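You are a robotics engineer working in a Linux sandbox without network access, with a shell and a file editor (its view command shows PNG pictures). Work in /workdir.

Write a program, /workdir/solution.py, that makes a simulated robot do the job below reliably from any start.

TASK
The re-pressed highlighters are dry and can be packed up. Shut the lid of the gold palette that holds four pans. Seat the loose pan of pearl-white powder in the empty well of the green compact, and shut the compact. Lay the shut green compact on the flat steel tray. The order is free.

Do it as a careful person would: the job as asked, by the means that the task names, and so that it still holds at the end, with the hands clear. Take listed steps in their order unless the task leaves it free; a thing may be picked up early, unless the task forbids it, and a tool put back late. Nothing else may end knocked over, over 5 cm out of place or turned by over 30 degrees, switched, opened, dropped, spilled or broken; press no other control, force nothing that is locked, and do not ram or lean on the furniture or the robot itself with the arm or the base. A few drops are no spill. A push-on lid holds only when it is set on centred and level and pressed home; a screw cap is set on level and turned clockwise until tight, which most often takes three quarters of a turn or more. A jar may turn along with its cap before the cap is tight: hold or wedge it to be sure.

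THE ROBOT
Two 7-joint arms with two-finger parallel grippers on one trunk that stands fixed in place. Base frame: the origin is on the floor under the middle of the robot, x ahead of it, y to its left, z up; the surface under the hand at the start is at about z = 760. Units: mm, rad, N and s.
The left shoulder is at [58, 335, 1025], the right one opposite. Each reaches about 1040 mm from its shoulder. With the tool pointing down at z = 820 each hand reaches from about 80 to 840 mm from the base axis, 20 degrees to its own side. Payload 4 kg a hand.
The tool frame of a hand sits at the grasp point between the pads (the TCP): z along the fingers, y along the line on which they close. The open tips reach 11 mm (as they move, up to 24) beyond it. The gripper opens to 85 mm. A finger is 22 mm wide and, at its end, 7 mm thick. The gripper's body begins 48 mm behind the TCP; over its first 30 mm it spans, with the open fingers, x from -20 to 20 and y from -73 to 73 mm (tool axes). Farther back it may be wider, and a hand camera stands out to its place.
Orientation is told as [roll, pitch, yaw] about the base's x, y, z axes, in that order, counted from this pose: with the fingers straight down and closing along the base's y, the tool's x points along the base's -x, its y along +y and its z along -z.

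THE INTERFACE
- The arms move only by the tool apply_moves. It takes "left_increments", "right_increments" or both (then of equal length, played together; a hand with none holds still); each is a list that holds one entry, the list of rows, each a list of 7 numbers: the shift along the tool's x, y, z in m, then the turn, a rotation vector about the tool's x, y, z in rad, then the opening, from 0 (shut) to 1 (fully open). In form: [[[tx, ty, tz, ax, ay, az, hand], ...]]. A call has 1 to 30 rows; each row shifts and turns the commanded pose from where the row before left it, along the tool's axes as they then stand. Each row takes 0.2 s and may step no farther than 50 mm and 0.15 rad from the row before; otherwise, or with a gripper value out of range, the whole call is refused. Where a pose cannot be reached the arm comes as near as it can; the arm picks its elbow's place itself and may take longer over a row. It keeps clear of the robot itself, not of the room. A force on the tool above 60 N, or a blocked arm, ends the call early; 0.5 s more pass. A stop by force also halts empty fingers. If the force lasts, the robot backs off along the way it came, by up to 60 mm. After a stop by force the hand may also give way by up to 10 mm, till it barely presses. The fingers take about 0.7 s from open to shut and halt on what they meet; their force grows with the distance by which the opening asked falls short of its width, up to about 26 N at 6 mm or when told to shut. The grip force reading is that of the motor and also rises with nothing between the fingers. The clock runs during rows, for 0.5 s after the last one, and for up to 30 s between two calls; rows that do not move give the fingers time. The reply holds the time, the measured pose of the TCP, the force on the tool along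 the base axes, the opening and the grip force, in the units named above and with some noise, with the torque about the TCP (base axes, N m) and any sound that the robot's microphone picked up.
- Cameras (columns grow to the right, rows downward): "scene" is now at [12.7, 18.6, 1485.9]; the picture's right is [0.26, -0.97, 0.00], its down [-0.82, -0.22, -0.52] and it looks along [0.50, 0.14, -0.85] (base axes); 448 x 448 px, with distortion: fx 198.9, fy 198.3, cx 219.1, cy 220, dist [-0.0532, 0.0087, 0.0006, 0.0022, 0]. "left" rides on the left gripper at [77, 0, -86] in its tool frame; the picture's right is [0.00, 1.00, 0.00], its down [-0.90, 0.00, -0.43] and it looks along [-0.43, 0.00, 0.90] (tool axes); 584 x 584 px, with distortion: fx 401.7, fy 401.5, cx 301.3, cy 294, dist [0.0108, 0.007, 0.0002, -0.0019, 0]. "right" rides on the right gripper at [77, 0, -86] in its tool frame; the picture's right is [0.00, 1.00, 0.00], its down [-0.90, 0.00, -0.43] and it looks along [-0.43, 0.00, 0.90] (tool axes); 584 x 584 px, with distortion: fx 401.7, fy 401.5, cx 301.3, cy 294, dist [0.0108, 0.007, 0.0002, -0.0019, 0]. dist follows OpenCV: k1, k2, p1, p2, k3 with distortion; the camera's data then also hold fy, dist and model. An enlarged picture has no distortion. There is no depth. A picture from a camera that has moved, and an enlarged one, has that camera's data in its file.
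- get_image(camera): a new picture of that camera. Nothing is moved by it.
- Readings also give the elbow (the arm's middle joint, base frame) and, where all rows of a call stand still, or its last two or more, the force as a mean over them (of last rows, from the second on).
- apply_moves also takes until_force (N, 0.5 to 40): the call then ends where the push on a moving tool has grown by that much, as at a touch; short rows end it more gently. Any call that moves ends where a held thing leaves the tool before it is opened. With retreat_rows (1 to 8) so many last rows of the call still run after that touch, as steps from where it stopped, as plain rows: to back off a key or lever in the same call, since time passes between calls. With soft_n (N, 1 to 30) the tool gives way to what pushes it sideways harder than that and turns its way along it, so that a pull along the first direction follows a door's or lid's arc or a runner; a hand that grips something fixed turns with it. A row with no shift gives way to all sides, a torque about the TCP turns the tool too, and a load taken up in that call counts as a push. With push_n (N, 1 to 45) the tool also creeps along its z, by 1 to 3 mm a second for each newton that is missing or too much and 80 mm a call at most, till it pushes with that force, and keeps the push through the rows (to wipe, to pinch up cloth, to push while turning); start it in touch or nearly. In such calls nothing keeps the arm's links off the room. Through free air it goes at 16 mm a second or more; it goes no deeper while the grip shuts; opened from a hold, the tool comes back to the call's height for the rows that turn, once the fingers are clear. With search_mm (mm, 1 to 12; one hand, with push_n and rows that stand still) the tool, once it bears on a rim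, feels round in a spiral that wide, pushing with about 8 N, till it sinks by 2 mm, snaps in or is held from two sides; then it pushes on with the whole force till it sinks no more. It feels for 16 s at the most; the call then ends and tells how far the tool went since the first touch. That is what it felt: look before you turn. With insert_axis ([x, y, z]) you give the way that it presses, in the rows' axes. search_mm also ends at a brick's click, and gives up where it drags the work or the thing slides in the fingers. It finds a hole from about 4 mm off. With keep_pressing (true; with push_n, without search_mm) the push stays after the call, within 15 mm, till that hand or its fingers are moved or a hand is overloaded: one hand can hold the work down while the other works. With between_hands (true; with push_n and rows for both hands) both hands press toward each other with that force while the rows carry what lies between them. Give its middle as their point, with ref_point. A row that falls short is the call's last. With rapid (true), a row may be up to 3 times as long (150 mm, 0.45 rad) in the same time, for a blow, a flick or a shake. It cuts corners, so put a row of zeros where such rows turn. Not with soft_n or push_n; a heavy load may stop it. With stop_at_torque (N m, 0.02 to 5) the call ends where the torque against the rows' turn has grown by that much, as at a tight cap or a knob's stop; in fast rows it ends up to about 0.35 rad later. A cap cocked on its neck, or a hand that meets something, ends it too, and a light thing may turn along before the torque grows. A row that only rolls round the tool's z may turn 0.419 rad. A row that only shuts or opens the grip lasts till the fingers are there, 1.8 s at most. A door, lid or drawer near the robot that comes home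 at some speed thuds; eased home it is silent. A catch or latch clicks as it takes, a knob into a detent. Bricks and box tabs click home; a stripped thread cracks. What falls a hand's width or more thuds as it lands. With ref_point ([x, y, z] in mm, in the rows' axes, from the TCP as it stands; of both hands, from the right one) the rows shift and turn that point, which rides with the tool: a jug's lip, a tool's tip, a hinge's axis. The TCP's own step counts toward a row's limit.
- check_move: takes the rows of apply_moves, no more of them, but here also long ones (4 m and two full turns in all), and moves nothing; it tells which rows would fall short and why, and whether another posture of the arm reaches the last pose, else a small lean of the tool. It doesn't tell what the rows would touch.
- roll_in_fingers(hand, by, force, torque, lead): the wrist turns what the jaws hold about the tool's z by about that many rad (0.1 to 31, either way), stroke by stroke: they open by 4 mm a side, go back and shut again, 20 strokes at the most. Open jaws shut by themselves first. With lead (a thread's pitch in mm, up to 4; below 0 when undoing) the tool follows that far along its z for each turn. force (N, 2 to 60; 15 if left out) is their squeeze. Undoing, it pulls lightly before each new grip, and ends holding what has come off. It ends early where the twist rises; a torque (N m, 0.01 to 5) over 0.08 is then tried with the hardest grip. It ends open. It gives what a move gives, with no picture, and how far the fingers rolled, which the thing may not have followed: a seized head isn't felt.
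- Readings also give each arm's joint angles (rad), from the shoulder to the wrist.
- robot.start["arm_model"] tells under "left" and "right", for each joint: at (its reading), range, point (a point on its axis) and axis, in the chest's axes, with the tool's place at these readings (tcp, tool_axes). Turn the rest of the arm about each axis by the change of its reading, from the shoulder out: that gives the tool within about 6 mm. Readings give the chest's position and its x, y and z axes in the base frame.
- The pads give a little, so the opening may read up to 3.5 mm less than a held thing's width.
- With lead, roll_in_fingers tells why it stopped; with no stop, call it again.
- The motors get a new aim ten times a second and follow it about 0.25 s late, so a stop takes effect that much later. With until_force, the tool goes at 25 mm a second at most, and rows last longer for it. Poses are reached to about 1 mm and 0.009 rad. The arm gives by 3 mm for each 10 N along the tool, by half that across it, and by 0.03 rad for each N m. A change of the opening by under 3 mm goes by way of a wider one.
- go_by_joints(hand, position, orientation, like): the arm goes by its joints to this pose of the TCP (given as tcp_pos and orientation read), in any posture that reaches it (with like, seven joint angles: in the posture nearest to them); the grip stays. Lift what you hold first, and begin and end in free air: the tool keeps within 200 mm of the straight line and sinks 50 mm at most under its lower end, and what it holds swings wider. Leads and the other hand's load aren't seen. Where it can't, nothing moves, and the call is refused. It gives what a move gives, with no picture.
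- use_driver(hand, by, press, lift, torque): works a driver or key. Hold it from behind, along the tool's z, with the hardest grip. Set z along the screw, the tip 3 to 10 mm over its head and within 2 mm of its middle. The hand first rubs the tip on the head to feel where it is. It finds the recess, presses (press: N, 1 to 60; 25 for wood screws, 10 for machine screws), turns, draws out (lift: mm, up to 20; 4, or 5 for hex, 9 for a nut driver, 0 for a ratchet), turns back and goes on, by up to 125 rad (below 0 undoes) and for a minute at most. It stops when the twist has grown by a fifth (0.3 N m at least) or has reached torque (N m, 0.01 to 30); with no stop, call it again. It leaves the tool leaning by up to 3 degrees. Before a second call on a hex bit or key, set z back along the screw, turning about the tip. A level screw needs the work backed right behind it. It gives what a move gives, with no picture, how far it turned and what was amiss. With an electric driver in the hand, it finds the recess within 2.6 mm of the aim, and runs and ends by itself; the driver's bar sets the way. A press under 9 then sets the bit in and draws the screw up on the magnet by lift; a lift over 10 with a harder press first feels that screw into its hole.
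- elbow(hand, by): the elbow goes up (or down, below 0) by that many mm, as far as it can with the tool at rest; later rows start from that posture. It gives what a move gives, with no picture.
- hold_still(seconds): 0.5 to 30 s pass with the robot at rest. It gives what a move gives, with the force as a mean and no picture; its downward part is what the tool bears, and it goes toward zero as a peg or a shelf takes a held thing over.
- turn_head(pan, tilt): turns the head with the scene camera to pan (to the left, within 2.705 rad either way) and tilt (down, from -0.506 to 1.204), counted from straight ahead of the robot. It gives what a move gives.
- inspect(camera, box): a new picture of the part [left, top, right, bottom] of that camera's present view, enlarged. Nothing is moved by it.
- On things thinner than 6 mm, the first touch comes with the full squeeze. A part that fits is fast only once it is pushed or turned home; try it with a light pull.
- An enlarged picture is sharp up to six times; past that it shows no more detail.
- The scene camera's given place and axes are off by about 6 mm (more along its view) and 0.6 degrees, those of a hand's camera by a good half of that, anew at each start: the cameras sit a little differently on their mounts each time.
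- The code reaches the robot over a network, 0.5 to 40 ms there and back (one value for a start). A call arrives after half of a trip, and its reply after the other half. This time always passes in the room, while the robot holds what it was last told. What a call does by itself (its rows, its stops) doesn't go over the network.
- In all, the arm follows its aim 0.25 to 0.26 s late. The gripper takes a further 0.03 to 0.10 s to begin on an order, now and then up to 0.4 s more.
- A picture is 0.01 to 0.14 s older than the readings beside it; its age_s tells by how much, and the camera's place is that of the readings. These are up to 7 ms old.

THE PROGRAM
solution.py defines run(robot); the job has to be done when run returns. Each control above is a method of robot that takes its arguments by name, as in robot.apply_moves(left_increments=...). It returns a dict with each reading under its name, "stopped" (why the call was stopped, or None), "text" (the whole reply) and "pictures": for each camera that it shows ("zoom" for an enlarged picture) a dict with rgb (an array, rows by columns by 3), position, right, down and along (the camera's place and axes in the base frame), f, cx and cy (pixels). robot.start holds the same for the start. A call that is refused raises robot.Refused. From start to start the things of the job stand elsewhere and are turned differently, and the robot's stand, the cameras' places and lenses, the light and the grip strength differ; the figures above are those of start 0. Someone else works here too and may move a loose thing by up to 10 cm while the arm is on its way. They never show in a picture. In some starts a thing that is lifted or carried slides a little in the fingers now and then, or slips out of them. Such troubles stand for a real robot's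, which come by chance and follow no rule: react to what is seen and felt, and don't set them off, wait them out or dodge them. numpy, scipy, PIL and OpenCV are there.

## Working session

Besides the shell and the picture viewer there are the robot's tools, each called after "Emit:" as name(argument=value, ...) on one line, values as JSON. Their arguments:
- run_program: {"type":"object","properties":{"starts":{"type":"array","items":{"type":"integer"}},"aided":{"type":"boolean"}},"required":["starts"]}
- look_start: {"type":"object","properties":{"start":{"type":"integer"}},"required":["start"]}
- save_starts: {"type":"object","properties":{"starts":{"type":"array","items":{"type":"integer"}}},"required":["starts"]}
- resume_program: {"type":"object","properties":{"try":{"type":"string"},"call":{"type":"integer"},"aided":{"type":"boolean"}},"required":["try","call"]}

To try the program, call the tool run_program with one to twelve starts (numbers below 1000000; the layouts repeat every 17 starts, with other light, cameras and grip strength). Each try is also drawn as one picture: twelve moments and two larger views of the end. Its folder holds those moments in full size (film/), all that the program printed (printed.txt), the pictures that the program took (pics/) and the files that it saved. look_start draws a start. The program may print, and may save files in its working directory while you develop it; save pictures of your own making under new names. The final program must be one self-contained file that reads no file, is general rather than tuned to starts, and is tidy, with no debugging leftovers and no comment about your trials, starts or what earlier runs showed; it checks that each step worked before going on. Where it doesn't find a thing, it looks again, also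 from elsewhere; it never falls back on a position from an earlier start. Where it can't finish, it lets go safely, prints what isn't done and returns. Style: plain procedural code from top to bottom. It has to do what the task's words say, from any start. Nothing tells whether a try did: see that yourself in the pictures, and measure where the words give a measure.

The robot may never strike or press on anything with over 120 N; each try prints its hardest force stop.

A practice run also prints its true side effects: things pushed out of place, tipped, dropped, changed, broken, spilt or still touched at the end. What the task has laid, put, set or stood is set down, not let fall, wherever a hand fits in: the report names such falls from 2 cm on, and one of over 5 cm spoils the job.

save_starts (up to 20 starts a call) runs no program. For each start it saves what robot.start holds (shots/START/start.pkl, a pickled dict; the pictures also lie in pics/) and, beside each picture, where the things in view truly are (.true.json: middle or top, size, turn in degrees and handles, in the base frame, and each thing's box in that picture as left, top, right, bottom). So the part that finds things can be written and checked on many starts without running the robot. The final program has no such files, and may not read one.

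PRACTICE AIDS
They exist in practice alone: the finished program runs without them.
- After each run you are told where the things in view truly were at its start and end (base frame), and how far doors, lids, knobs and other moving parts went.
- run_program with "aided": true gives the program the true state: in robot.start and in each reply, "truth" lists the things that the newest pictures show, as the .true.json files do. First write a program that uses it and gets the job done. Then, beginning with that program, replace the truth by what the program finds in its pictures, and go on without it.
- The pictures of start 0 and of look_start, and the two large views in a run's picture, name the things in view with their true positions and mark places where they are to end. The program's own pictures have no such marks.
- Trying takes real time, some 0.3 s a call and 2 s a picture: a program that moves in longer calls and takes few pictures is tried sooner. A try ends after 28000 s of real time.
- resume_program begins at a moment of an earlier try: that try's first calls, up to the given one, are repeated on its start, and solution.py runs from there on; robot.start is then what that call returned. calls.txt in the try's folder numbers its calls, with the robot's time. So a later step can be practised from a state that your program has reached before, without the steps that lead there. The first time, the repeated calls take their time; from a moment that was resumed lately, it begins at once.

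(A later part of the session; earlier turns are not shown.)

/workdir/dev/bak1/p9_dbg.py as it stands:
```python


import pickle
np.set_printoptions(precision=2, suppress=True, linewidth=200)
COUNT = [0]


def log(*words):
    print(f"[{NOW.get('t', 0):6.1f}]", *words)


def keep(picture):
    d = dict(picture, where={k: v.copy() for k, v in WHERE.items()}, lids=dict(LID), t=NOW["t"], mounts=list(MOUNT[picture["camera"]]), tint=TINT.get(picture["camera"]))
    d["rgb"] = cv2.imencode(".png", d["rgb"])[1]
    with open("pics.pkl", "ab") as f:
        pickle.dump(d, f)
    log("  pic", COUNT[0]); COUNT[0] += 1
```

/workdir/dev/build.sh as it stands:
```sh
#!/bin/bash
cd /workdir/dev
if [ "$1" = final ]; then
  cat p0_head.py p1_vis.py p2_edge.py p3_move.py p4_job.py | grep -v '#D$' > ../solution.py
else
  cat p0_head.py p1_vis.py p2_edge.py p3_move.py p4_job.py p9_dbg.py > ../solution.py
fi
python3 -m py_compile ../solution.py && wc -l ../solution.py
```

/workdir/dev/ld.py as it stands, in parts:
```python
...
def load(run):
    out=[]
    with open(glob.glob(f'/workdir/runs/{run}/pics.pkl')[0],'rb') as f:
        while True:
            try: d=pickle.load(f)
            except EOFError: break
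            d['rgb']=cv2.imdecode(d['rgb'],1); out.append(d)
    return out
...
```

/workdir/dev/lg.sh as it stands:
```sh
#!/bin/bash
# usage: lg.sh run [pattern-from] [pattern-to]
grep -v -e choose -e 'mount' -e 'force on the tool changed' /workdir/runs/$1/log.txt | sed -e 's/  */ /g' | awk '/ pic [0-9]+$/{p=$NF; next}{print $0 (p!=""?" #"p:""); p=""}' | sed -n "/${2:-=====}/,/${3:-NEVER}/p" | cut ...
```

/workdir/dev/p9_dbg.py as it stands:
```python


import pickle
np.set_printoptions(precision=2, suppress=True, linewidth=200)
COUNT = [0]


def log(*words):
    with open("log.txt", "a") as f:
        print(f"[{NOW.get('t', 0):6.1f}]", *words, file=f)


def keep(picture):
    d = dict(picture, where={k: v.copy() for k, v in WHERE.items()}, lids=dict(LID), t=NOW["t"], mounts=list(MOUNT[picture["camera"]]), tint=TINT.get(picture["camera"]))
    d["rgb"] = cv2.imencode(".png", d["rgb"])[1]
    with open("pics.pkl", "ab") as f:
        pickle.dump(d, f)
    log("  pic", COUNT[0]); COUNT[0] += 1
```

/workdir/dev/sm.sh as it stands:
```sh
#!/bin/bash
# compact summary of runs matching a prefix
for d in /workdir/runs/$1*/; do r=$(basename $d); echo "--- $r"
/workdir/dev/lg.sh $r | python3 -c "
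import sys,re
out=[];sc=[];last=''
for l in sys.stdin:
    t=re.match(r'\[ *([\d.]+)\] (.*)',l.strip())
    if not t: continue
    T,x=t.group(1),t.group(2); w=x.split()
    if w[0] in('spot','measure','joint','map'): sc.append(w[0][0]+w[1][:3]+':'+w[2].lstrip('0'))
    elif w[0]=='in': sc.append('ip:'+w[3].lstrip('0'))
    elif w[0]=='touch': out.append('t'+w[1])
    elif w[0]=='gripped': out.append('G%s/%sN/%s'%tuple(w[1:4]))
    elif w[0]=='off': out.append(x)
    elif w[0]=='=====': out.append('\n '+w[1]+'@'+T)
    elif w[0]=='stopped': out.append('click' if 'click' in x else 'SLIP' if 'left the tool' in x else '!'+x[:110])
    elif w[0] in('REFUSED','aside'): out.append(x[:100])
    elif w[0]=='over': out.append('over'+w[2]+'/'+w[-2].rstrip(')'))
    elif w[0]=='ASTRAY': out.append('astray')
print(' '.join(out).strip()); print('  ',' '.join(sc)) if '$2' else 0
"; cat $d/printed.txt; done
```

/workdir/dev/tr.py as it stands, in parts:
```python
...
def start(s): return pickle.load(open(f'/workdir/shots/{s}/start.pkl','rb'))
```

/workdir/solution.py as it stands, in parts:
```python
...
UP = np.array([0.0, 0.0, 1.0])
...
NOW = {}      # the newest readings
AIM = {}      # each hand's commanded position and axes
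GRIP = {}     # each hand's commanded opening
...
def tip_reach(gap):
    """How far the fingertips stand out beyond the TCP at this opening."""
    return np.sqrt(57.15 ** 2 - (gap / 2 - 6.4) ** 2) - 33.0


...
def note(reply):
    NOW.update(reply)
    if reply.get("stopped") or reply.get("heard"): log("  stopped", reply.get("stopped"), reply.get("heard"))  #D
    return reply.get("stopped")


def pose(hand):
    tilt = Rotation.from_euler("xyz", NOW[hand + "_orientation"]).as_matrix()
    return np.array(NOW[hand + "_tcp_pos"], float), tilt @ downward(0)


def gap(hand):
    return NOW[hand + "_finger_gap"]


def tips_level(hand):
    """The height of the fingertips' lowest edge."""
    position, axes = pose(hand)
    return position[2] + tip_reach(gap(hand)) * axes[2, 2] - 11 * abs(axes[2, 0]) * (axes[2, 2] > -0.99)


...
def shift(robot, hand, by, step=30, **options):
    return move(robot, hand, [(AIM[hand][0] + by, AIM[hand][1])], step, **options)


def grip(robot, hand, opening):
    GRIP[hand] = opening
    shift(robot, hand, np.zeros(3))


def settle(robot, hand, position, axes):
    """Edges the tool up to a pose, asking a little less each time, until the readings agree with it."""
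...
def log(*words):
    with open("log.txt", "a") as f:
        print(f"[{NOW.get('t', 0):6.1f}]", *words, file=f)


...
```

Emit:
run_program(starts=[26,27,28,29,30,39])

```text
start 26: the program ran to its end; ended at 582 s after 269 calls; force stops 0; side effects: none; picture: runs/012_start26/film.png
truly, at the start (base frame, mm): palette lid middle [840.0, -37.0, 804.0], turned to 105.0 degrees (shut 0.0, open 180.0); pearl highlighter pan middle [584.0, -286.0, 762.0], turned -72.0 degrees; well of the compact top [670.0, -126.0, 763.0], turned 96.0 degrees; compact lid middle [632.0, -130.0, 792.0], turned to 110.1 degrees (shut 0.0, open 110.0); powder compact middle [670.0, -126.0, 764.0], turned 96.0 degrees; drying tray top [488.0, 255.0, 761.0], turned -77.0 degrees; drying tray middle [488.0, 255.0, 764.0], turned -77.0 degrees; peach highlighter pan middle [792.0, 5.0, 771.0], turned -87.0 degrees; paper towel middle [823.0, -255.0, 761.0], its own corners [[802.0, -177.0, 764.0], [747.0, -283.0, 760.0], [845.0, -333.0, 760.0], [899.0, -226.0, 761.0]], 100% lying open; lipstick cap middle [835.0, 135.0, 775.0], turned 86.0 degrees; silicone applicator brush middle [842.0, 169.0, 769.0], turned 0.0 degrees; makeup spatula middle [835.0, 185.0, 767.0], turned -1.0 degrees; pan tamper middle [850.0, -395.0, 789.0], turned -75.0 degrees; copper highlighter pan middle [823.0, 6.0, 771.0], turned -87.0 degrees; ribbed hand towel middle [848.0, 50.0, 763.0], its own corners [[705.0, 223.0, 763.0], [715.0, -126.0, 763.0], [974.0, -138.0, 763.0], [970.0, 234.0, 763.0]], 100% lying open; highlighter palette middle [838.0, 7.0, 770.0], turned -87.0 degrees
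truly, at the end (base frame, mm): palette lid middle [838.0, 7.0, 776.0], turned to -0.0 degrees (shut 0.0, open 180.0); pearl highlighter pan middle [487.0, 254.0, 766.0], turned -77.0 degrees; well of the compact top [487.0, 254.0, 764.0], turned 103.0 degrees; compact lid middle [487.0, 254.0, 772.0], turned to 0.1 degrees (shut 0.0, open 110.0); powder compact middle [487.0, 254.0, 765.0], turned 103.0 degrees; drying tray top [488.0, 255.0, 761.0], turned -77.0 degrees; sticky note middle [550.0, 650.0, 760.0], its own corners [[511.0, 684.0, 760.0], [516.0, 611.0, 760.0], [589.0, 616.0, 760.0], [584.0, 689.0, 760.0]], 100% lying open; sticky note middle [550.0, 550.0, 760.0], its own corners [[512.0, 585.0, 760.0], [515.0, 512.0, 760.0], [588.0, 515.0, 760.0], [585.0, 588.0, 760.0]], 100% lying open; drying tray middle [488.0, 255.0, 764.0], turned -77.0 degrees
truly, parts that move: palette lid turns from 0 (shut) to 180 (open) degrees: 105 at the start, -0 to 105 on the way, -0 at the end; compact lid turns from 0 (shut) to 110 (open) degrees: 110.1 at the start, -0 to 110.6 on the way, 0.1 at the end; compact lid turns from 0 (shut) to 110 (open) degrees: 110.1 at the start, 110.1 to 110.1 on the way, 110.1 at the end; compact lid turns from 0 (shut) to 110 (open) degrees: -0 at the start, -0 to -0 on the way, -0 at the end

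start 27: the program ran to its end; ended at 479 s after 222 calls; force stops 0; side effects: none; picture: runs/012_start27/film.png
truly, at the start (base frame, mm): palette lid middle [740.0, 13.0, 804.0], turned to 105.0 degrees (shut 0.0, open 180.0); pearl highlighter pan middle [385.0, 28.0, 762.0], turned -95.0 degrees; well of the compact top [431.0, 125.0, 763.0], turned 37.0 degrees; compact lid middle [408.0, 156.0, 792.0], turned to 110.1 degrees (shut 0.0, open 110.0); powder compact middle [431.0, 125.0, 764.0], turned 37.0 degrees; drying tray top [414.0, 314.0, 761.0], turned 86.0 degrees; drying tray middle [414.0, 314.0, 764.0], turned 86.0 degrees; paper towel middle [723.0, -205.0, 761.0], its own corners [[702.0, -127.0, 764.0], [647.0, -233.0, 760.0], [745.0, -283.0, 760.0], [799.0, -177.0, 761.0]], 100% lying open; makeup spatula middle [736.0, 235.0, 767.0], turned -1.0 degrees; face cloth middle [760.0, 435.0, 773.0], its own corners [[623.0, 575.0, 768.0], [627.0, 311.0, 767.0], [893.0, 313.0, 775.0], [890.0, 559.0, 775.0]], 100% lying open; silicone applicator brush middle [742.0, 219.0, 769.0], turned 0.0 degrees; face cloth middle [767.0, 424.0, 763.0], its own corners [[626.0, 554.0, 763.0], [640.0, 292.0, 763.0], [911.0, 308.0, 763.0], [898.0, 554.0, 763.0]], 100% lying open; lipstick cap middle [735.0, 185.0, 775.0], turned 86.0 degrees; face cloth middle [780.0, 422.0, 768.0], its own corners [[641.0, 553.0, 768.0], [659.0, 292.0, 769.0], [925.0, 306.0, 768.0], [909.0, 552.0, 768.0]], 100% lying open; peach highlighter pan middle [692.0, 54.0, 771.0], turned -87.0 degrees; sticky note middle [450.0, 600.0, 760.0], its own corners [[412.0, 635.0, 760.0], [415.0, 562.0, 760.0], [488.0, 565.0, 760.0], [485.0, 638.0, 760.0]], 100%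 lying open
truly, at the end (base frame, mm): palette lid middle [738.0, 57.0, 776.0], turned to -0.0 degrees (shut 0.0, open 180.0); pearl highlighter pan middle [414.0, 315.0, 766.0], turned -93.0 degrees; well of the compact top [415.0, 314.0, 764.0], turned 85.0 degrees; compact lid middle [415.0, 314.0, 772.0], turned to 0.1 degrees (shut 0.0, open 110.0); powder compact middle [415.0, 314.0, 765.0], turned 85.0 degrees; drying tray top [414.0, 314.0, 761.0], turned 86.0 degrees; sticky note middle [450.0, 600.0, 760.0], its own corners [[412.0, 635.0, 760.0], [415.0, 562.0, 760.0], [488.0, 565.0, 760.0], [485.0, 638.0, 760.0]], 100% lying open; sticky note middle [450.0, 700.0, 760.0], its own corners [[411.0, 734.0, 760.0], [416.0, 661.0, 760.0], [489.0, 666.0, 760.0], [484.0, 739.0, 760.0]], 100% lying open; drying tray middle [414.0, 314.0, 764.0], turned 86.0 degrees; sponge middle [640.0, -600.0, 776.0]
truly, parts that move: palette lid turns from 0 (shut) to 180 (open) degrees: 105 at the start, -0 to 105 on the way, -0 at the end; compact lid turns from 0 (shut) to 110 (open) degrees: 110.1 at the start, -0 to 110.3 on the way, 0.1 at the end

start 28: the program ran to its end; ended at 482 s after 195 calls; force stops 0; side effects: none; picture: runs/012_start28/film.png
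truly, at the start (base frame, mm): palette lid middle [790.0, 13.0, 804.0], turned to 105.0 degrees (shut 0.0, open 180.0); pearl highlighter pan middle [464.0, -291.0, 762.0], turned 42.0 degrees; well of the compact top [419.0, 37.0, 763.0], turned -107.0 degrees; compact lid middle [456.0, 26.0, 792.0], turned to 110.1 degrees (shut 0.0, open 110.0); powder compact middle [419.0, 37.0, 764.0], turned -107.0 degrees; drying tray top [495.0, 379.0, 761.0], turned 114.0 degrees; drying tray middle [495.0, 379.0, 764.0], turned 114.0 degrees; paper towel middle [773.0, -205.0, 761.0], its own corners [[752.0, -127.0, 764.0], [697.0, -233.0, 760.0], [795.0, -283.0, 760.0], [849.0, -177.0, 761.0]], 100% lying open; lipstick cap middle [785.0, 185.0, 775.0], turned 86.0 degrees; silicone applicator brush middle [792.0, 219.0, 769.0], turned 0.0 degrees; makeup spatula middle [786.0, 235.0, 767.0], turned -1.0 degrees; peach highlighter pan middle [742.0, 54.0, 771.0], turned -87.0 degrees; pan tamper middle [800.0, -345.0, 789.0], turned -75.0 degrees; lipstick middle [819.0, 182.0, 775.0], turned 86.0 degrees; copper highlighter pan middle [773.0, 56.0, 771.0], turned -87.0 degrees; ribbed hand towel middle [798.0, 100.0, 763.0], its own corners [[655.0, 273.0, 763.0], [665.0, -76.0, 763.0], [924.0, -88.0, 763.0], [920.0, 283.0, 763.0]], 100% lying open
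truly, at the end (base frame, mm): palette lid middle [787.0, 57.0, 776.0], turned to -0.0 degrees (shut 0.0, open 180.0); pearl highlighter pan middle [494.0, 378.0, 766.0], turned 114.0 degrees; well of the compact top [495.0, 378.0, 764.0], turned -67.0 degrees; compact lid middle [495.0, 378.0, 772.0], turned to 0.0 degrees (shut 0.0, open 110.0); powder compact middle [495.0, 378.0, 765.0], turned -67.0 degrees; drying tray top [495.0, 379.0, 761.0], turned 114.0 degrees; sticky note middle [500.0, 600.0, 760.0], its own corners [[462.0, 635.0, 760.0], [465.0, 562.0, 760.0], [538.0, 564.0, 760.0], [535.0, 638.0, 760.0]], 100% lying open; sticky note middle [500.0, 700.0, 760.0], its own corners [[461.0, 734.0, 760.0], [466.0, 661.0, 760.0], [539.0, 666.0, 760.0], [534.0, 739.0, 760.0]], 100% lying open; drying tray middle [495.0, 379.0, 764.0], turned 114.0 degrees; sponge middle [690.0, -600.0, 776.0]
truly, parts that move: palette lid turns from 0 (shut) to 180 (open) degrees: 105 at the start, -0 to 105 on the way, -0 at the end; compact lid turns from 0 (shut) to 110 (open) degrees: 110.1 at the start, -0 to 110.3 on the way, 0 at the end; digital scale tare button slides from 0 (shut) to 2 (open) mm: -0 at the start, -0 to -0 on the way, -0 at the end

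start 29: the program ran to its end; ended at 457 s after 188 calls; force stops 0; side effects: none; picture: runs/012_start29/film.png
truly, at the start (base frame, mm): palette lid middle [790.0, 13.0, 804.0], turned to 105.0 degrees (shut 0.0, open 180.0); pearl highlighter pan middle [450.0, -265.0, 762.0], turned 128.0 degrees; well of the compact top [479.0, 21.0, 763.0], turned -53.0 degrees; compact lid middle [510.0, 44.0, 792.0], turned to 110.1 degrees (shut 0.0, open 110.0); powder compact middle [479.0, 21.0, 764.0], turned -53.0 degrees; drying tray top [433.0, 205.0, 761.0], turned 177.0 degrees; drying tray middle [433.0, 205.0, 764.0], turned 177.0 degrees; peach highlighter pan middle [742.0, 55.0, 771.0], turned -87.0 degrees; lipstick cap middle [785.0, 185.0, 775.0], turned 86.0 degrees; paper towel middle [773.0, -205.0, 761.0], its own corners [[752.0, -127.0, 764.0], [697.0, -233.0, 760.0], [795.0, -283.0, 760.0], [849.0, -176.0, 761.0]], 100% lying open; silicone applicator brush middle [792.0, 219.0, 769.0], turned 0.0 degrees; makeup spatula middle [785.0, 235.0, 767.0], turned -1.0 degrees; copper highlighter pan middle [773.0, 56.0, 771.0], turned -87.0 degrees; pan tamper middle [800.0, -345.0, 789.0], turned -75.0 degrees; ribbed hand towel middle [798.0, 100.0, 763.0], its own corners [[655.0, 273.0, 763.0], [665.0, -76.0, 763.0], [924.0, -88.0, 763.0], [920.0, 284.0, 763.0]], 100% lying open; lipstick middle [819.0, 183.0, 775.0], turned 86.0 degrees
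truly, at the end (base frame, mm): palette lid middle [788.0, 57.0, 776.0], turned to -0.0 degrees (shut 0.0, open 180.0); pearl highlighter pan middle [432.0, 206.0, 766.0], turned 179.0 degrees; well of the compact top [432.0, 205.0, 764.0], turned -1.0 degrees; compact lid middle [432.0, 205.0, 772.0], turned to -0.0 degrees (shut 0.0, open 110.0); powder compact middle [432.0, 205.0, 765.0], turned -1.0 degrees; drying tray top [433.0, 205.0, 761.0], turned 177.0 degrees; sticky note middle [500.0, 600.0, 760.0], its own corners [[462.0, 635.0, 760.0], [465.0, 562.0, 760.0], [538.0, 565.0, 760.0], [535.0, 638.0, 760.0]], 100% lying open; sticky note middle [500.0, 700.0, 760.0], its own corners [[461.0, 734.0, 760.0], [466.0, 661.0, 760.0], [539.0, 666.0, 760.0], [534.0, 739.0, 760.0]], 100% lying open; sponge middle [690.0, -600.0, 776.0]
truly, parts that move: palette lid turns from 0 (shut) to 180 (open) degrees: 105 at the start, -0 to 105 on the way, -0 at the end; compact lid turns from 0 (shut) to 110 (open) degrees: 110.1 at the start, -0 to 110.2 on the way, -0 at the end

start 30: the program ran to its end; ended at 574 s after 255 calls; force stops 0; side effects: none; picture: runs/012_start30/film.png
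truly, at the start (base frame, mm): palette lid middle [790.0, -37.0, 804.0], turned to 105.0 degrees (shut 0.0, open 180.0); pearl highlighter pan middle [437.0, -181.0, 762.0], turned 29.0 degrees; well of the compact top [619.0, -320.0, 763.0], turned -21.0 degrees; compact lid middle [633.0, -284.0, 792.0], turned to 110.1 degrees (shut 0.0, open 110.0); powder compact middle [619.0, -320.0, 764.0], turned -21.0 degrees; drying tray top [587.0, 361.0, 761.0], turned -103.0 degrees; peach highlighter pan middle [742.0, 4.0, 771.0], turned -87.0 degrees
truly, at the end (base frame, mm): palette lid middle [788.0, 7.0, 776.0], turned to -0.0 degrees (shut 0.0, open 180.0); well of the compact top [588.0, 361.0, 764.0], turned 77.0 degrees; compact lid middle [588.0, 361.0, 772.0], turned to -0.0 degrees (shut 0.0, open 110.0); powder compact middle [588.0, 361.0, 765.0], turned 77.0 degrees; drying tray top [587.0, 361.0, 761.0], turned -103.0 degrees; sticky note middle [500.0, 550.0, 760.0], its own corners [[462.0, 585.0, 760.0], [465.0, 512.0, 760.0], [538.0, 514.0, 760.0], [535.0, 588.0, 760.0]], 100% lying open; sticky note middle [500.0, 650.0, 760.0], its own corners [[461.0, 684.0, 760.0], [466.0, 611.0, 760.0], [539.0, 616.0, 760.0], [534.0, 689.0, 760.0]], 100% lying open; drying tray middle [587.0, 361.0, 764.0], turned -103.0 degrees; sponge middle [690.0, -650.0, 776.0]
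truly, parts that move: palette lid turns from 0 (shut) to 180 (open) degrees: 105 at the start, -0 to 105 on the way, -0 at the end; compact lid turns from 0 (shut) to 110 (open) degrees: 110.1 at the start, -0 to 110.1 on the way, -0 at the end; compact lid turns from 0 (shut) to 110 (open) degrees: 110.1 at the start, 110.1 to 110.1 on the way, 110.1 at the end; compact lid turns from 0 (shut) to 110 (open) degrees: -0 at the start, -0 to -0 on the way, -0 at the end; compact lid turns from 0 (shut) to 110 (open) degrees: -0 at the start, -0 to -0 on the way, -0 at the end; compact lid turns from 0 (shut) to 110 (open) degrees: 110.1 at the start, 110.1 to 110.2 on the way, 110.2 at the end; compact lid turns from 0 (shut) to 110 (open) degrees: 59.7 at the start, 59.7 to 59.7 on the way, 59.7 at the end; compact lid turns from 0 (shut) to 110 (open) degrees: 0.1 at the start, 0 to 0.1 on the way, 0 at the end

start 39: the program ran to its end; ended at 444 s after 179 calls; force stops 0; side effects: none; picture: runs/012_start39/film.png
truly, at the start (base frame, mm): palette lid middle [790.0, -37.0, 804.0], turned to 105.0 degrees (shut 0.0, open 180.0); pearl highlighter pan middle [462.0, -473.0, 762.0], turned 104.0 degrees; well of the compact top [607.0, -251.0, 763.0], turned -20.0 degrees; compact lid middle [620.0, -215.0, 792.0], turned to 110.1 degrees (shut 0.0, open 110.0); powder compact middle [607.0, -251.0, 764.0], turned -20.0 degrees; drying tray top [533.0, -20.0, 761.0], turned -99.0 degrees; drying tray middle [533.0, -20.0, 764.0], turned -99.0 degrees; peach highlighter pan middle [742.0, 4.0, 771.0], turned -87.0 degrees; copper highlighter pan middle [773.0, 6.0, 771.0], turned -87.0 degrees; highlighter palette middle [788.0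, 7.0, 770.0], turned -87.0 degrees; lipstick cap middle [785.0, 135.0, 775.0], turned 86.0 degrees; bronze highlighter pan middle [803.0, 8.0, 771.0], turned -87.0 degrees; ribbed hand towel middle [798.0, 50.0, 763.0], its own corners [[655.0, 223.0, 763.0], [665.0, -126.0, 763.0], [924.0, -138.0, 763.0], [920.0, 233.0, 763.0]], 100% lying open; silicone applicator brush middle [792.0, 169.0, 769.0], turned 0.0 degrees; lipstick middle [819.0, 132.0, 775.0], turned 86.0 degrees; pan tamper middle [800.0, -395.0, 789.0], turned -75.0 degrees
truly, at the end (base frame, mm): palette lid middle [788.0, 7.0, 776.0], turned to -0.0 degrees (shut 0.0, open 180.0); pearl highlighter pan middle [531.0, -22.0, 766.0], turned 81.0 degrees; well of the compact top [531.0, -21.0, 764.0], turned -98.0 degrees; compact lid middle [531.0, -21.0, 772.0], turned to -0.0 degrees (shut 0.0, open 110.0); powder compact middle [531.0, -21.0, 765.0], turned -98.0 degrees; drying tray top [533.0, -20.0, 761.0], turned -99.0 degrees; sticky note middle [500.0, 550.0, 760.0], its own corners [[462.0, 585.0, 760.0], [465.0, 512.0, 760.0], [538.0, 514.0, 760.0], [535.0, 588.0, 760.0]], 100% lying open; sticky note middle [500.0, 650.0, 760.0], its own corners [[461.0, 684.0, 760.0], [466.0, 611.0, 760.0], [539.0, 616.0, 760.0], [534.0, 689.0, 760.0]], 100% lying open; sponge middle [690.0, -650.0, 776.0]
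truly, parts that move: palette lid turns from 0 (shut) to 180 (open) degrees: 105 at the start, -0 to 105 on the way, -0 at the end; compact lid turns from 0 (shut) to 110 (open) degrees: 110.1 at the start, -0 to 110.5 on the way, -0 at the end; digital scale tare button slides from 0 (shut) to 2 (open) mm: -0 at the start, -0 to -0 on the way, -0 at the end; compact lid turns from 0 (shut) to 110 (open) degrees: 110.1 at the start, 110.1 to 110.2 on the way, 110.2 at the end; compact lid turns from 0 (shut) to 110 (open) degrees: -0 at the start, -0 to -0 on the way, -0 at the end; dial turns from 0 (shut) to 355 (open) degrees: 0 at the start, 0 to 0 on the way, 0 at the end; compact lid turns from 0 (shut) to 110 (open) degrees: 110.2 at the start, -0 to 110.2 on the way, -0 at the end; compact lid turns from 0 (shut) to 110 (open) degrees: 61.5 at the start, 61.5 to 61.5 on the way, 61.5 at the end
```

```bash
cd /workdir/dev; ./sm.sh 012 1
```

```text
--- 012_start26
shut_palette@17.1 click t777.77 
 seat_pan@96.7 t759.71 astray G43.1/0.1N/763.69 t759.81 G48.7/21.5N/760.84 SLIP astray t767.74 G48.9/21.3N/769.28 t769.38 off [-1. -1.12 -2.03] (0, 0) t768.08 off [ 0.13 -0.35 -3.05] (0, 0) t767.99 
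 shut_compact@336.4 astray t773.13 
 lay_on_tray@462.1 t759.7 G72.1/21.3N/761.54 over0.4/1.1 t766.54 astray astray
   mpal:.7 spal:.83 jpal:.81 spal:.79 jpal:.77 mcom:.46 scom:.78 jcom:.8 mpan:.73 span:.8 mpan:.82 ip:.73 ip:.7 scom:.76 jcom:.79 span:.81 mpan:.8 ip:.74 ip:.7 scom:.62 jcom:.63 span:.92 mpan:.89 ip:.75 ip:.72 scom:.74 jcom:.78 span:.83 mpan:.84 scom:.75 jcom:.78 scom:.74 jcom:.75 scom:.79 jcom:.78 mtra:.79 stra:.91 scom:.78 jcom:.78 mcom:.79 ip:.7 ip:.66 stra:.84 scom:.83 jcom:.84
--- 012_start27
shut_palette@18.0 click t777.88 
 seat_pan@90.9 t759.89 G49.3/33.4N/761.44 SLIP t759.81 G48.8/33.5N/760.66 t768.16 off [-0.3 0.22 -2.32] (0, 0) t767.79 
 shut_compact@256.4 click t772.99 
 lay_on_tray@371.4 t759.44 G72.8/43.7N/761.16 over0.42/2.5 t763.35
   mpal:.77 spal:.8 jpal:.8 spal:.65 jpal:.72 mcom:.75 scom:.76 jcom:.8 mpan:.8 span:.83 mpan:.81 ip:.75 ip:.73 scom:.77 jcom:.8 span:.82 mpan:.83 ip:.74 ip:.73 scom:.77 jcom:.79 span:.85 mpan:.82 scom:.77 jcom:.79 scom:.73 jcom:.76 scom:.79 jcom:.79 mtra:.83 stra:.9 scom:.78 jcom:.79 mcom:.78 ip:.75 ip:.74 stra:.84 scom:.81 jcom:.81
--- 012_start28
shut_palette@17.2 click t778.39 
 seat_pan@89.6 t759.86 G48.8/19.3N/760.76 t767.96 off [ 0.32 -0.13 -2.55] (0, 0) t767.76 
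 shut_compact@238.4 click t773.3 
 lay_on_tray@376.5 t759.76 G72.0/18.9N/761.31 over0.42/1.4 t762.71
   mpal:.74 spal:.76 jpal:.81 spal:.64 jpal:.73 mcom:.78 scom:.83 jcom:.82 mpan:.76 span:.91 mpan:.82 ip:.74 ip:.73 scom:.84 jcom:.82 span:.81 mpan:.87 scom:.85 jcom:.82 scom:.8 jcom:.75 scom:.81 jcom:.8 mtra:.76 stra:.91 scom:.8 jcom:.8 mcom:.84 ip:.77 ip:.73 stra:.85 scom:.86 jcom:.84
--- 012_start29
shut_palette@16.6 click t777.9 
 seat_pan@87.4 t759.99 G48.9/12.3N/761.28 t767.88 off [ 0.44 -0.03 -3.17] (0, 0) t767.78 
 shut_compact@225.0 click t773.12 
 lay_on_tray@353.1 t759.44 G73.1/16.4N/760.45 over0.4/2.1 t761.65
   mpal:.79 spal:.76 jpal:.78 spal:.63 jpal:.72 mcom:.76 scom:.78 jcom:.81 mpan:.84 span:.84 mpan:.85 ip:.75 ip:.73 scom:.78 jcom:.81 span:.86 mpan:.86 scom:.78 jcom:.81 scom:.74 jcom:.78 scom:.8 jcom:.81 mtra:.89 stra:.9 scom:.8 jcom:.8 mcom:.8 ip:.75 ip:.73 stra:.83 scom:.82 jcom:.77
--- 012_start30
shut_palette@16.5 click astray t777.91 
 seat_pan@88.2 t759.89 G49.0/23.4N/760.99 t769.19 off [-1.39 0.15 -1.28] (0, 0) t769.19 off [ 0.6 -0.46 -1.22] (0, 0) t768.19 off [-0. -0.55 -2.05] (-0.8, 0) t767.79 
 shut_compact@240.0 click t773.11 
 lay_on_tray@370.0 aside [ 480. -200. 760.] astray t759.54 G72.1/23.2N/760.94 t761.24 t759.44 G72.0/23.7N/761.31 over0.43/1.1 t762.91
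   mpal:.8 spal:.71 jpal:.78 spal:.66 jpal:.72 mcom:.74 scom:.79 jcom:.78 mpan:.78 span:.87 mpan:.88 ip:.78 ip:.75 scom:.78 jcom:.78 span:.88 mpan:.88 scom:.78 jcom:.78 scom:.74 jcom:.76 scom:.78 jcom:.78 mtra:.84 stra:.9 scom:.79 jcom:.78 mcom:.82 ip:.77 ip:.77 stra:.91 scom:.8 jcom:.77 mcom:.8 ip:.72 ip:.69 stra:.84 scom:.83 jcom:.83
--- 012_start39
shut_palette@17.5 click astray t777.98 
 seat_pan@89.7 t759.79 G49.0/23.4N/761.19 t768.09 off [-0.36 -0.02 -2.82] (0, 0) t767.81 
 shut_compact@216.0 click t772.91 
 lay_on_tray@348.0 t759.75 G71.7/26.4N/761.22 over0.36/1.1 t762.62
   mpal:.76 spal:.77 jpal:.8 spal:.68 jpal:.75 mcom:.7 scom:.8 jcom:.81 mpan:.69 span:.81 mpan:.8 ip:.72 ip:.68 scom:.79 jcom:.79 span:.84 mpan:.86 scom:.78 jcom:.78 scom:.75 jcom:.78 scom:.81 jcom:.78 mtra:.83 stra:.92 scom:.8 jcom:.77 mcom:.84 ip:.82 ip:.8 stra:.85 scom:.84 jcom:.86
```

```bash
cd /workdir; grep -v -e ' pic ' -e mount runs/012_start26/log.txt | sed -e 's/  */ /g' -e 's/stopped stopped in row/STOP/' -e 's/the force on the tool changed.*tool got/force/' | sed -n '/seat_pan/,/lay_on/p' | grep -v -e joint -e spot | cut -c1-170 | head -90
```

```text
[ 96.7] ===== seat_pan
[ 96.7] map compact 0.46 [ 670. -136. 760. 0.11]
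[ 96.7] choose right 0.45 [ 0.31 1.03 0. 0.52 -0. 1.6 0.01]
[ 110.8] choose right 0.44 [ 0.31 1.03 0. 0.51 -0. 1.6 -0.21]
[ 114.0] choose right 0.36 [ 0.13 0.85 -0.49 0.98 0.37 1.38 2.7 ]
[ 124.2] map pan 0.73 [ 592. -296. 760. 0.4]
[ 124.2] choose right 0.79 [ 0.06 0.69 0. 1.19 -0. 1.25 0.01]
[ 135.3] choose right 0.84 [ 0.08 0.78 0. 1.55 -0. 0.81 0.26]
[ 138.5] measure pan 0.82 [ 584. -286. 760. 0.28]
[ 138.5] fit [ 583.97 -286.31 760.01] [-0. 0. 1.] 1.0
[ 141.7] in place pan 0.73
[ 145.5] STOP 16 (right hand): force None
[ 145.5] touch 759.71 [0.0, -0.1, 0.2]
[ 152.2] settled 0.45 [ 0.03 0.31 -0.02] [ 0. -0. 0.01]
[ 152.2] in place pan 0.7
[ 158.0] ASTRAY [ 584.7 -285.5 785.8] [ 583.45 -286.11 781.99] [0.079, 0.805, -0.003, 1.548, 0.003, 0.787, 0.223]
[ 158.0] gripped 43.1 0.1 763.69
[ 161.3] choose right 0.44 [ 0.32 1.04 0. 0.5 -0. 1.6 0.01]
[ 165.3] choose right 0.44 [ 0.31 1.03 0. 0.51 -0. 1.6 -0.22]
[ 168.5] choose right 0.36 [ 0.14 0.84 -0.47 0.98 0.35 1.38 2.69]
[ 178.6] choose right 0.81 [ 0.08 0.68 0. 1.23 -0. 1.24 0.01]
[ 189.6] choose right 0.84 [ 0.08 0.78 0. 1.54 -0. 0.82 0.2 ]
[ 192.5] measure pan 0.8 [ 582.97 -286.31 760. 0.39]
[ 192.5] fit [ 583.98 -286.28 759.93] [-0. -0. 1.] 1.0
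[ 195.7] in place pan 0.74
[ 199.7] STOP 17 (right hand): force None
[ 199.7] touch 759.81 [1.0, 0.3, -0.1]
[ 206.4] settled 0.45 [-0.38 -0.22 -0.02] [0. 0. 0.01]
[ 206.4] in place pan 0.7
[ 207.6] gripped 48.7 21.5 760.84
[ 212.6] STOP 14 (right hand): the held thing left the tool; the commanded pose is now the measured one None
[ 212.6] LOST 43.1 stopped in row 14 (right hand): the held thing left the tool; the commanded pose is now the measured one
[ 218.2] ASTRAY [ 694.5 -128.3 923.7] [ 690.6 -127.6 925. ] [0.323, 0.995, 0.061, 0.639, -0.052, 1.511, -0.201]
[ 218.2] choose right 0.44 [ 0.32 1.04 0. 0.5 -0. 1.6 0.01]
[ 220.4] choose right 0.44 [ 0.31 1.03 0. 0.51 -0. 1.6 -0.22]
[ 223.4] choose right 0.36 [ 0.14 0.85 -0.48 0.98 0.36 1.38 2.7 ]
[ 233.5] choose right 1.13 [ 0.31 0.62 -0. 1.4 -0. 0.77 0.01]
[ 244.4] choose right 0.84 [ 0.29 1.07 0. 0.88 -0. 1.19 -0.19]
[ 248.9] measure pan 0.89 [ 688.6 -141.1 760. 0.07]
[ 248.9] fit [ 693.15 -141.21 767.78] [-0. 0. 1.] 1.0
[ 252.3] in place pan 0.75
[ 256.2] STOP 17 (right hand): force None
[ 256.2] touch 767.74 [-0.8, 0.0, -0.4]
[ 264.3] settled 0.5 [-0.25 0.31 -0.34] [-0. 0. -0.]
[ 264.3] in place pan 0.72
[ 266.0] gripped 48.9 21.3 769.28
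[ 268.1] sight pan [-0.79 0.32 23.02] [-0. 0.01 0. ] 1.0 well [ 670.04 -125.62 760. ] [ 1.54 1.38 -0. ] -0.006 0.93
[ 277.9] settled 0.55 [ 0.48 -0.29 0.17] [-0. -0. 0.01]
[ 280.3] STOP 10 (right hand): force None
[ 280.3] touch 769.38 [0.0, -0.3, -0.3]
[ 280.3] off [-1. -1.12 -2.03] (0, 0)
[ 281.8] sight pan [-0.09 0.28 22.74] [-0. 0.01 0. ] 1.0 well [ 670.59 -124.93 759.99] [ 0.55 0.69 -0.01] 0.002 1.0
[ 291.6] settled 0.55 [ 0.04 0.34 -0.25] [ 0. 0. -0.]
[ 293.7] STOP 8 (right hand): force None
[ 293.7] touch 768.08 [-0.5, -0.5, 0.3]
[ 293.7] off [ 0.13 -0.35 -3.05] (0, 0)
[ 297.7] choose right 0.42 [ 0.32 1.05 0. 0.47 -0. 1.62 0.01]
[ 300.2] choose right 0.44 [ 0.31 1.03 0. 0.51 -0. 1.6 -0.22]
[ 303.6] choose right 0.36 [ 0.14 0.84 -0.47 0.99 0.36 1.38 2.69]
[ 313.6] choose right 0.43 [ 0.32 1.04 0. 0.49 -0. 1.61 0.01]
[ 325.7] choose right 0.94 [ 0.32 1.03 0. 1. -0. 1.11 -0.22]
[ 328.8] measure pan 0.84 [ 668.5 -124.3 760. 0.14]
[ 328.8] fit [ 670.41 -124.81 762.79] [-0.01 -0. 1. ] 1.0
[ 335.1] STOP 12 (right hand): force None
[ 335.1] touch 767.99 [-0.3, 0.2, 1.2]
[ 336.4] ===== shut_compact
[ 336.4] choose right 0.43 [ 0.32 1.04 0. 0.49 -0. 1.61 0.01]
[ 340.4] choose right 0.44 [ 0.31 1.03 0. 0.51 -0. 1.6 -0.21]
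[ 343.8] choose right 0.36 [ 0.14 0.85 -0.48 0.99 0.36 1.38 2.7 ]
[ 353.9] choose right 0.26 [ 0.47 0.61 0. 1.98 -1.43 -0.21 -2.03]
[ 373.5] lid gap 71.8
[ 380.8] choose right 0.43 [ 0.32 1.04 0. 0.49 -0. 1.61 0.01]
[ 381.5] ASTRAY [ 673.2 -125.2 848.5] [ 675.88 -124.33 925. ] [0.295, 1.414, -1.079, 0.019, -2.133, -1.972, -0.248]
[ 400.0] choose right 0.43 [ 0.31 1.04 0. 0.49 -0. 1.61 -0.21]
[ 403.1] choose right 0.35 [ 0.13 0.85 -0.49 0.97 0.37 1.39 2.7 ]
[ 413.2] choose right 0.82 [ 0.33 0.84 0. 1.07 -0. 1.22 -0.24]
[ 437.0] STOP 10 (right hand): force click
[ 437.0] touch 773.13 [-0.3, 0.3, 1.5]
[ 438.1] choose right 0.43 [ 0.32 1.04 0. 0.49 -0. 1.61 0.01]
[ 441.8] choose right 0.35 [ 0.13 0.86 -0.5 0.96 0.38 1.4 2.7 ]
[ 452.0] choose right 0.41 [ 0.31 1.06 0.01 0.46 -0.01 1.63 -0.21]
[ 462.1] ===== lay_on_tray
```

```bash
cd /workdir; grep -h -e ASTRAY -e REFUSED runs/01[02]*/log.txt | sed 's/  */ /g' | cut -c1-150; awk '$2>150 && $2<160' runs/012_start26/calls.txt;  python3 -c "
import pickle;s=pickle.load(open('shots/2/start.pkl','rb'));print(s['arm_model']['left']['range'])"
```

```text
[ 198.1] ASTRAY [521.5 16.2 925.4] [525.43 17.71 925. ] [1.23, 0.682, 0.552, 1.541, 0.293, 0.881, 1.616]
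[ 158.0] ASTRAY [ 584.7 -285.5 785.8] [ 583.45 -286.11 781.99] [0.079, 0.805, -0.003, 1.548, 0.003, 0.787, 0.223]
[ 218.2] ASTRAY [ 694.5 -128.3 923.7] [ 690.6 -127.6 925. ] [0.323, 0.995, 0.061, 0.639, -0.052, 1.511, -0.201]
[ 381.5] ASTRAY [ 673.2 -125.2 848.5] [ 675.88 -124.33 925. ] [0.295, 1.414, -1.079, 0.019, -2.133, -1.972, -0.248]
[ 543.9] ASTRAY [484.2 253.9 865.1] [485.9 254.3 925. ] [0.944, 1.347, 0.105, 0.037, -0.099, 1.751, -0.705]
[ 545.4] ASTRAY [484. 251.7 884.3] [484.2 253.9 925. ] [0.939, 1.325, 0.099, 0.03, -0.103, 1.773, -0.702]
[ 65.8] ASTRAY [776.2 24.2 804.3] [774.86 24.8 800.52] [0.539, 1.077, 0.091, 0.99, 0.298, 0.663, -0.768]
[ 418.3] ASTRAY [ 614.6 -320.7 846.1] [ 618.63 -323.42 845. ] [0.019, 0.766, 0.014, 1.384, -0.017, 0.991, -1.934]
[ 66.7] ASTRAY [776.8 24.4 804.4] [774.86 24.8 799.65] [0.543, 1.077, 0.099, 0.99, 0.286, 0.663, -0.764]
61 150.9 s apply_moves
62 152.2 s apply_moves
63 152.2 s get_image
64 158.0 s apply_moves
65 159.6 s apply_moves
[[-3.05433, 3.05433], [-2.19911, 2.19911], [-3.05433, 3.05433], [0.03491, 2.53073], [-3.05433, 3.05433], [-2.04204, 2.04204], [-3.05433, 3.05433]]
```

```bash
cd /workdir/dev; ./build.sh; cat > x2.py <<'E'

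def run(robot):
    note(robot.start); h='right'
    AIM[h]=pose(h); GRIP[h]=62; p0,R=pose(h); rng=np.random.default_rng(1)
    def show(tag): log(tag,(pose(h)[0]-p0).round(1),gap(h),round(tips_level(h),2),NOW[h+'_ft_force'],NOW[h+'_grasp_force'])
    grip(robot,h,43.5); show('same')
    for rep in range(2):
      for spare in (0.4,1.1,1.6):
        for steps in ((43.5,),(53,43.5),(46,),(46,43.5),(0,)):
            grip(robot,h,62)
            settle(robot,h,np.r_[p0[:2],759.75+spare+tip_reach(49)],R)
            z=pose(h)[0][2]-tip_reach(49)
            for g in steps: grip(robot,h,g)
            show(f'G {spare} {z:.1f} {steps}')
    grip(robot,h,62); shift(robot,h,UP*30)
E
cat x2.py >> ../solution.py
```

```text
1117 ../solution.py
```

Emit:
resume_program(try="012_start26", call=63, aided=true)

```text
start 26: the program ran to its end; ended at 394 s after 183 calls; force stops 0; side effects: none; picture: runs/013_start26/film.png
truly, at the start (base frame, mm): palette lid middle [840.0, -37.0, 804.0], turned to 105.0 degrees (shut 0.0, open 180.0); pearl highlighter pan middle [584.0, -286.0, 762.0], turned -72.0 degrees; well of the compact top [670.0, -126.0, 763.0], turned 96.0 degrees; compact lid middle [632.0, -130.0, 792.0], turned to 110.1 degrees (shut 0.0, open 110.0); powder compact middle [670.0, -126.0, 764.0], turned 96.0 degrees; drying tray top [488.0, 255.0, 761.0], turned -77.0 degrees; drying tray middle [488.0, 255.0, 764.0], turned -77.0 degrees; peach highlighter pan middle [792.0, 5.0, 771.0], turned -87.0 degrees; paper towel middle [823.0, -255.0, 761.0], its own corners [[802.0, -177.0, 764.0], [747.0, -283.0, 760.0], [845.0, -333.0, 760.0], [899.0, -226.0, 761.0]], 100% lying open; lipstick cap middle [835.0, 135.0, 775.0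], turned 86.0 degrees; silicone applicator brush middle [842.0, 169.0, 769.0], turned 0.0 degrees; makeup spatula middle [835.0, 185.0, 767.0], turned -1.0 degrees; pan tamper middle [850.0, -395.0, 789.0], turned -75.0 degrees; copper highlighter pan middle [823.0, 6.0, 771.0], turned -87.0 degrees; ribbed hand towel middle [848.0, 50.0, 763.0], its own corners [[705.0, 223.0, 763.0], [715.0, -126.0, 763.0], [974.0, -138.0, 763.0], [970.0, 234.0, 763.0]], 100% lying open; highlighter palette middle [838.0, 7.0, 770.0], turned -87.0 degrees
truly, at the end (base frame, mm): palette lid middle [838.0, 7.0, 776.0], turned to -0.0 degrees (shut 0.0, open 180.0); pearl highlighter pan middle [585.0, -285.0, 762.0], turned -72.0 degrees; well of the compact top [670.0, -126.0, 763.0], turned 96.0 degrees; compact lid middle [632.0, -130.0, 792.0], turned to 110.1 degrees (shut 0.0, open 110.0); powder compact middle [670.0, -126.0, 764.0], turned 96.0 degrees; drying tray top [488.0, 255.0, 761.0], turned -77.0 degrees; paper towel middle [823.0, -255.0, 761.0], its own corners [[802.0, -177.0, 764.0], [747.0, -283.0, 760.0], [845.0, -333.0, 760.0], [899.0, -226.0, 761.0]], 100% lying open; sticky note middle [550.0, 650.0, 760.0], its own corners [[511.0, 684.0, 760.0], [516.0, 611.0, 760.0], [589.0, 616.0, 760.0], [584.0, 689.0, 760.0]], 100% lying open; sticky note middle [550.0, 550.0, 760.0], its own corners [[512.0, 585.0, 760.0], [515.0, 512.0, 760.0], [588.0, 515.0, 760.0], [585.0, 588.0, 760.0]], 100% lying open; peach highlighter pan middle [792.0, 4.0, 771.0], turned -86.0 degrees; copper highlighter pan middle [823.0, 6.0, 771.0], turned -86.0 degrees; highlighter palette middle [838.0, 7.0, 770.0], turned -86.0 degrees; sponge middle [740.0, -650.0, 776.0]; compact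 lid middle [980.0, -325.0, 771.0], turned to -0.0 degrees (shut 0.0, open 110.0); bronze highlighter pan middle [853.0, 8.0, 771.0], turned -86.0 degrees; porcelain mixing dish middle [895.0, -550.0, 775.0], turned -90.0 degrees
truly, parts that move: palette lid turns from 0 (shut) to 180 (open) degrees: 105 at the start, -0 to 105 on the way, -0 at the end; compact lid turns from 0 (shut) to 110 (open) degrees: 110.1 at the start, 110.1 to 110.1 on the way, 110.1 at the end; compact lid turns from 0 (shut) to 110 (open) degrees: 110.1 at the start, 110.1 to 110.1 on the way, 110.1 at the end; compact lid turns from 0 (shut) to 110 (open) degrees: -0 at the start, -0 to -0 on the way, -0 at the end
```

```bash
cd /workdir; grep -e ' G ' -e same -e stopped runs/013*/log.txt | sed 's/  */ /g' | cut -c1-150
```

```text
[ 158.0] same [1.2 0.3 4. ] 43.1 763.99 [0.0, -0.5, 4.3] 0.1
[ 166.1] G 0.4 760.5 (43.5,) [-0.4 -0.8 -0.1] 49.2 760.83 [-0.5, 0.3, -1.0] 22.5
[ 182.9] G 0.4 759.5 (53, 43.5) [ 0. -0.1 -0.6] 48.6 760.23 [0.1, -0.4, 0.5] 21.3
[ 185.1] G 0.4 760.3 (46,) [ 0. -0.1 -0.7] 49.2 760.23 [0.3, 0.2, 0.6] 10.2
[ 188.8] G 0.4 760.3 (46, 43.5) [ 0. -0.1 -0.5] 48.7 760.34 [0.6, 0.3, 0.1] 21.4
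[ 191.2] G 0.4 760.4 (0,) [ 0. -0.2 -0.5] 48.9 760.38 [-0.5, -0.3, 0.4] 28.1
[ 196.7] G 1.1 761.2 (43.5,) [1.3 0.1 0.5] 49.1 761.41 [-0.1, -0.7, 0.5] 21.6
[ 210.8] G 1.1 761.2 (53, 43.5) [ 0.2 -0.8 0.4] 48.9 761.28 [0.0, 0.2, -0.3] 21.6
[ 225.1] G 1.1 761.3 (46,) [0.1 0. 0.6] 48.7 761.44 [0.2, 0.5, -1.1] 11.4
[ 238.1] G 1.1 760.4 (46, 43.5) [ 0.6 -0.7 -0.3] 48.7 760.54 [0.5, -0.1, 0.9] 20.9
[ 251.3] G 1.1 760.5 (0,) [-0.1 0. -0.3] 49.2 760.63 [-0.5, 0.6, -0.8] 27.7
[ 256.3] G 1.6 761.5 (43.5,) [ 0.2 -0.1 0.6] 49.2 761.53 [-1.1, -0.1, 0.0] 21.6
[ 259.7] G 1.6 761.5 (53, 43.5) [ 0.2 -0.1 0.6] 49.2 761.53 [-0.3, 0.0, 0.0] 21.9
[ 262.2] G 1.6 761.5 (46,) [ 0.2 -0.1 0.6] 48.8 761.46 [0.4, 0.1, 0.7] 11.4
[ 265.8] G 1.6 761.6 (46, 43.5) [ 0.2 -0.2 0.9] 48.7 761.74 [0.4, -0.4, 0.5] 21.0
[ 278.0] G 1.6 760.9 (0,) [0. 0.2 0.2] 49.4 761.16 [-0.5, 0.0, 0.3] 27.5
[ 282.9] G 0.4 760.2 (43.5,) [-0.2 0.2 -0.7] 49.0 760.19 [0.5, 0.6, 0.0] 21.8
[ 286.4] G 0.4 760.2 (53, 43.5) [-0.2 0.2 -0.7] 48.7 760.14 [0.1, 0.4, -0.2] 22.0
[ 288.6] G 0.4 760.2 (46,) [-0.2 0.2 -0.7] 48.9 760.18 [-0.2, -0.9, 0.2] 11.3
[ 292.1] G 0.4 760.2 (46, 43.5) [-0.2 0.2 -0.6] 48.6 760.23 [-0.2, -0.6, 0.1] 21.0
[ 295.1] G 0.4 760.3 (0,) [-0.2 0.2 -0.6] 48.6 760.23 [0.1, -0.2, 0.3] 27.7
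[ 305.6] G 1.1 760.4 (43.5,) [-0.1 -0.4 -0.5] 48.6 760.33 [-0.2, -0.6, 0.3] 21.5
[ 314.4] G 1.1 761.0 (53, 43.5) [-0.1 -0.4 0.2] 49.0 761.09 [0.5, -0.3, -0.6] 21.4
[ 327.3] G 1.1 760.4 (46,) [ 0.3 -0.2 -0.5] 48.8 760.36 [-0.3, 0.6, -0.2] 10.6
[ 339.7] G 1.1 761.3 (46, 43.5) [-0.3 -0.5 0.4] 49.1 761.31 [0.3, -0.2, 0.5] 21.3
[ 347.8] G 1.1 761.0 (0,) [ 0.1 -0.3 0.3] 49.1 761.21 [-0.2, 0.0, -0.1] 27.6
[ 353.3] G 1.6 761.3 (43.5,) [0.3 0.1 0.7] 49.1 761.61 [-0.4, -0.3, 0.1] 21.3
[ 358.1] G 1.6 761.6 (53, 43.5) [ 0.8 -0.4 1.2] 48.7 762.04 [-0.3, -1.7, 1.5] 21.3
[ 369.1] G 1.6 761.8 (46,) [ 0.9 -1.7 2.7] 46.3 763.16 [0.3, -0.6, 2.7] 1.0
[ 383.4] G 1.6 761.4 (46, 43.5) [0.5 0.3 0.6] 49.5 761.58 [-1.4, 0.7, -0.2] 21.8
[ 391.6] G 1.6 761.6 (0,) [-0.4 0.4 0.7] 49.3 761.64 [0.1, -0.5, 0.2] 27.5
```

```bash
cd /workdir/dev; ./build.sh; cat > x2.py <<'E'

def run(robot):
    note(robot.start); h='right'
    AIM[h]=pose(h); GRIP[h]=62; p0,R=pose(h)
    def show(tag): print(tag,NOW['t'],(pose(h)[0]-p0).round(1),gap(h),round(tips_level(h),2),NOW[h+'_ft_force'],NOW[h+'_grasp_force'])
    show('start')
    for g in (55,51.5,47.5,43.5):
        grip(robot,h,g); show(g)
    grip(robot,h,62); shift(robot,h,UP*30)
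E
cat x2.py >> ../solution.py
```

```text
1117 ../solution.py
```

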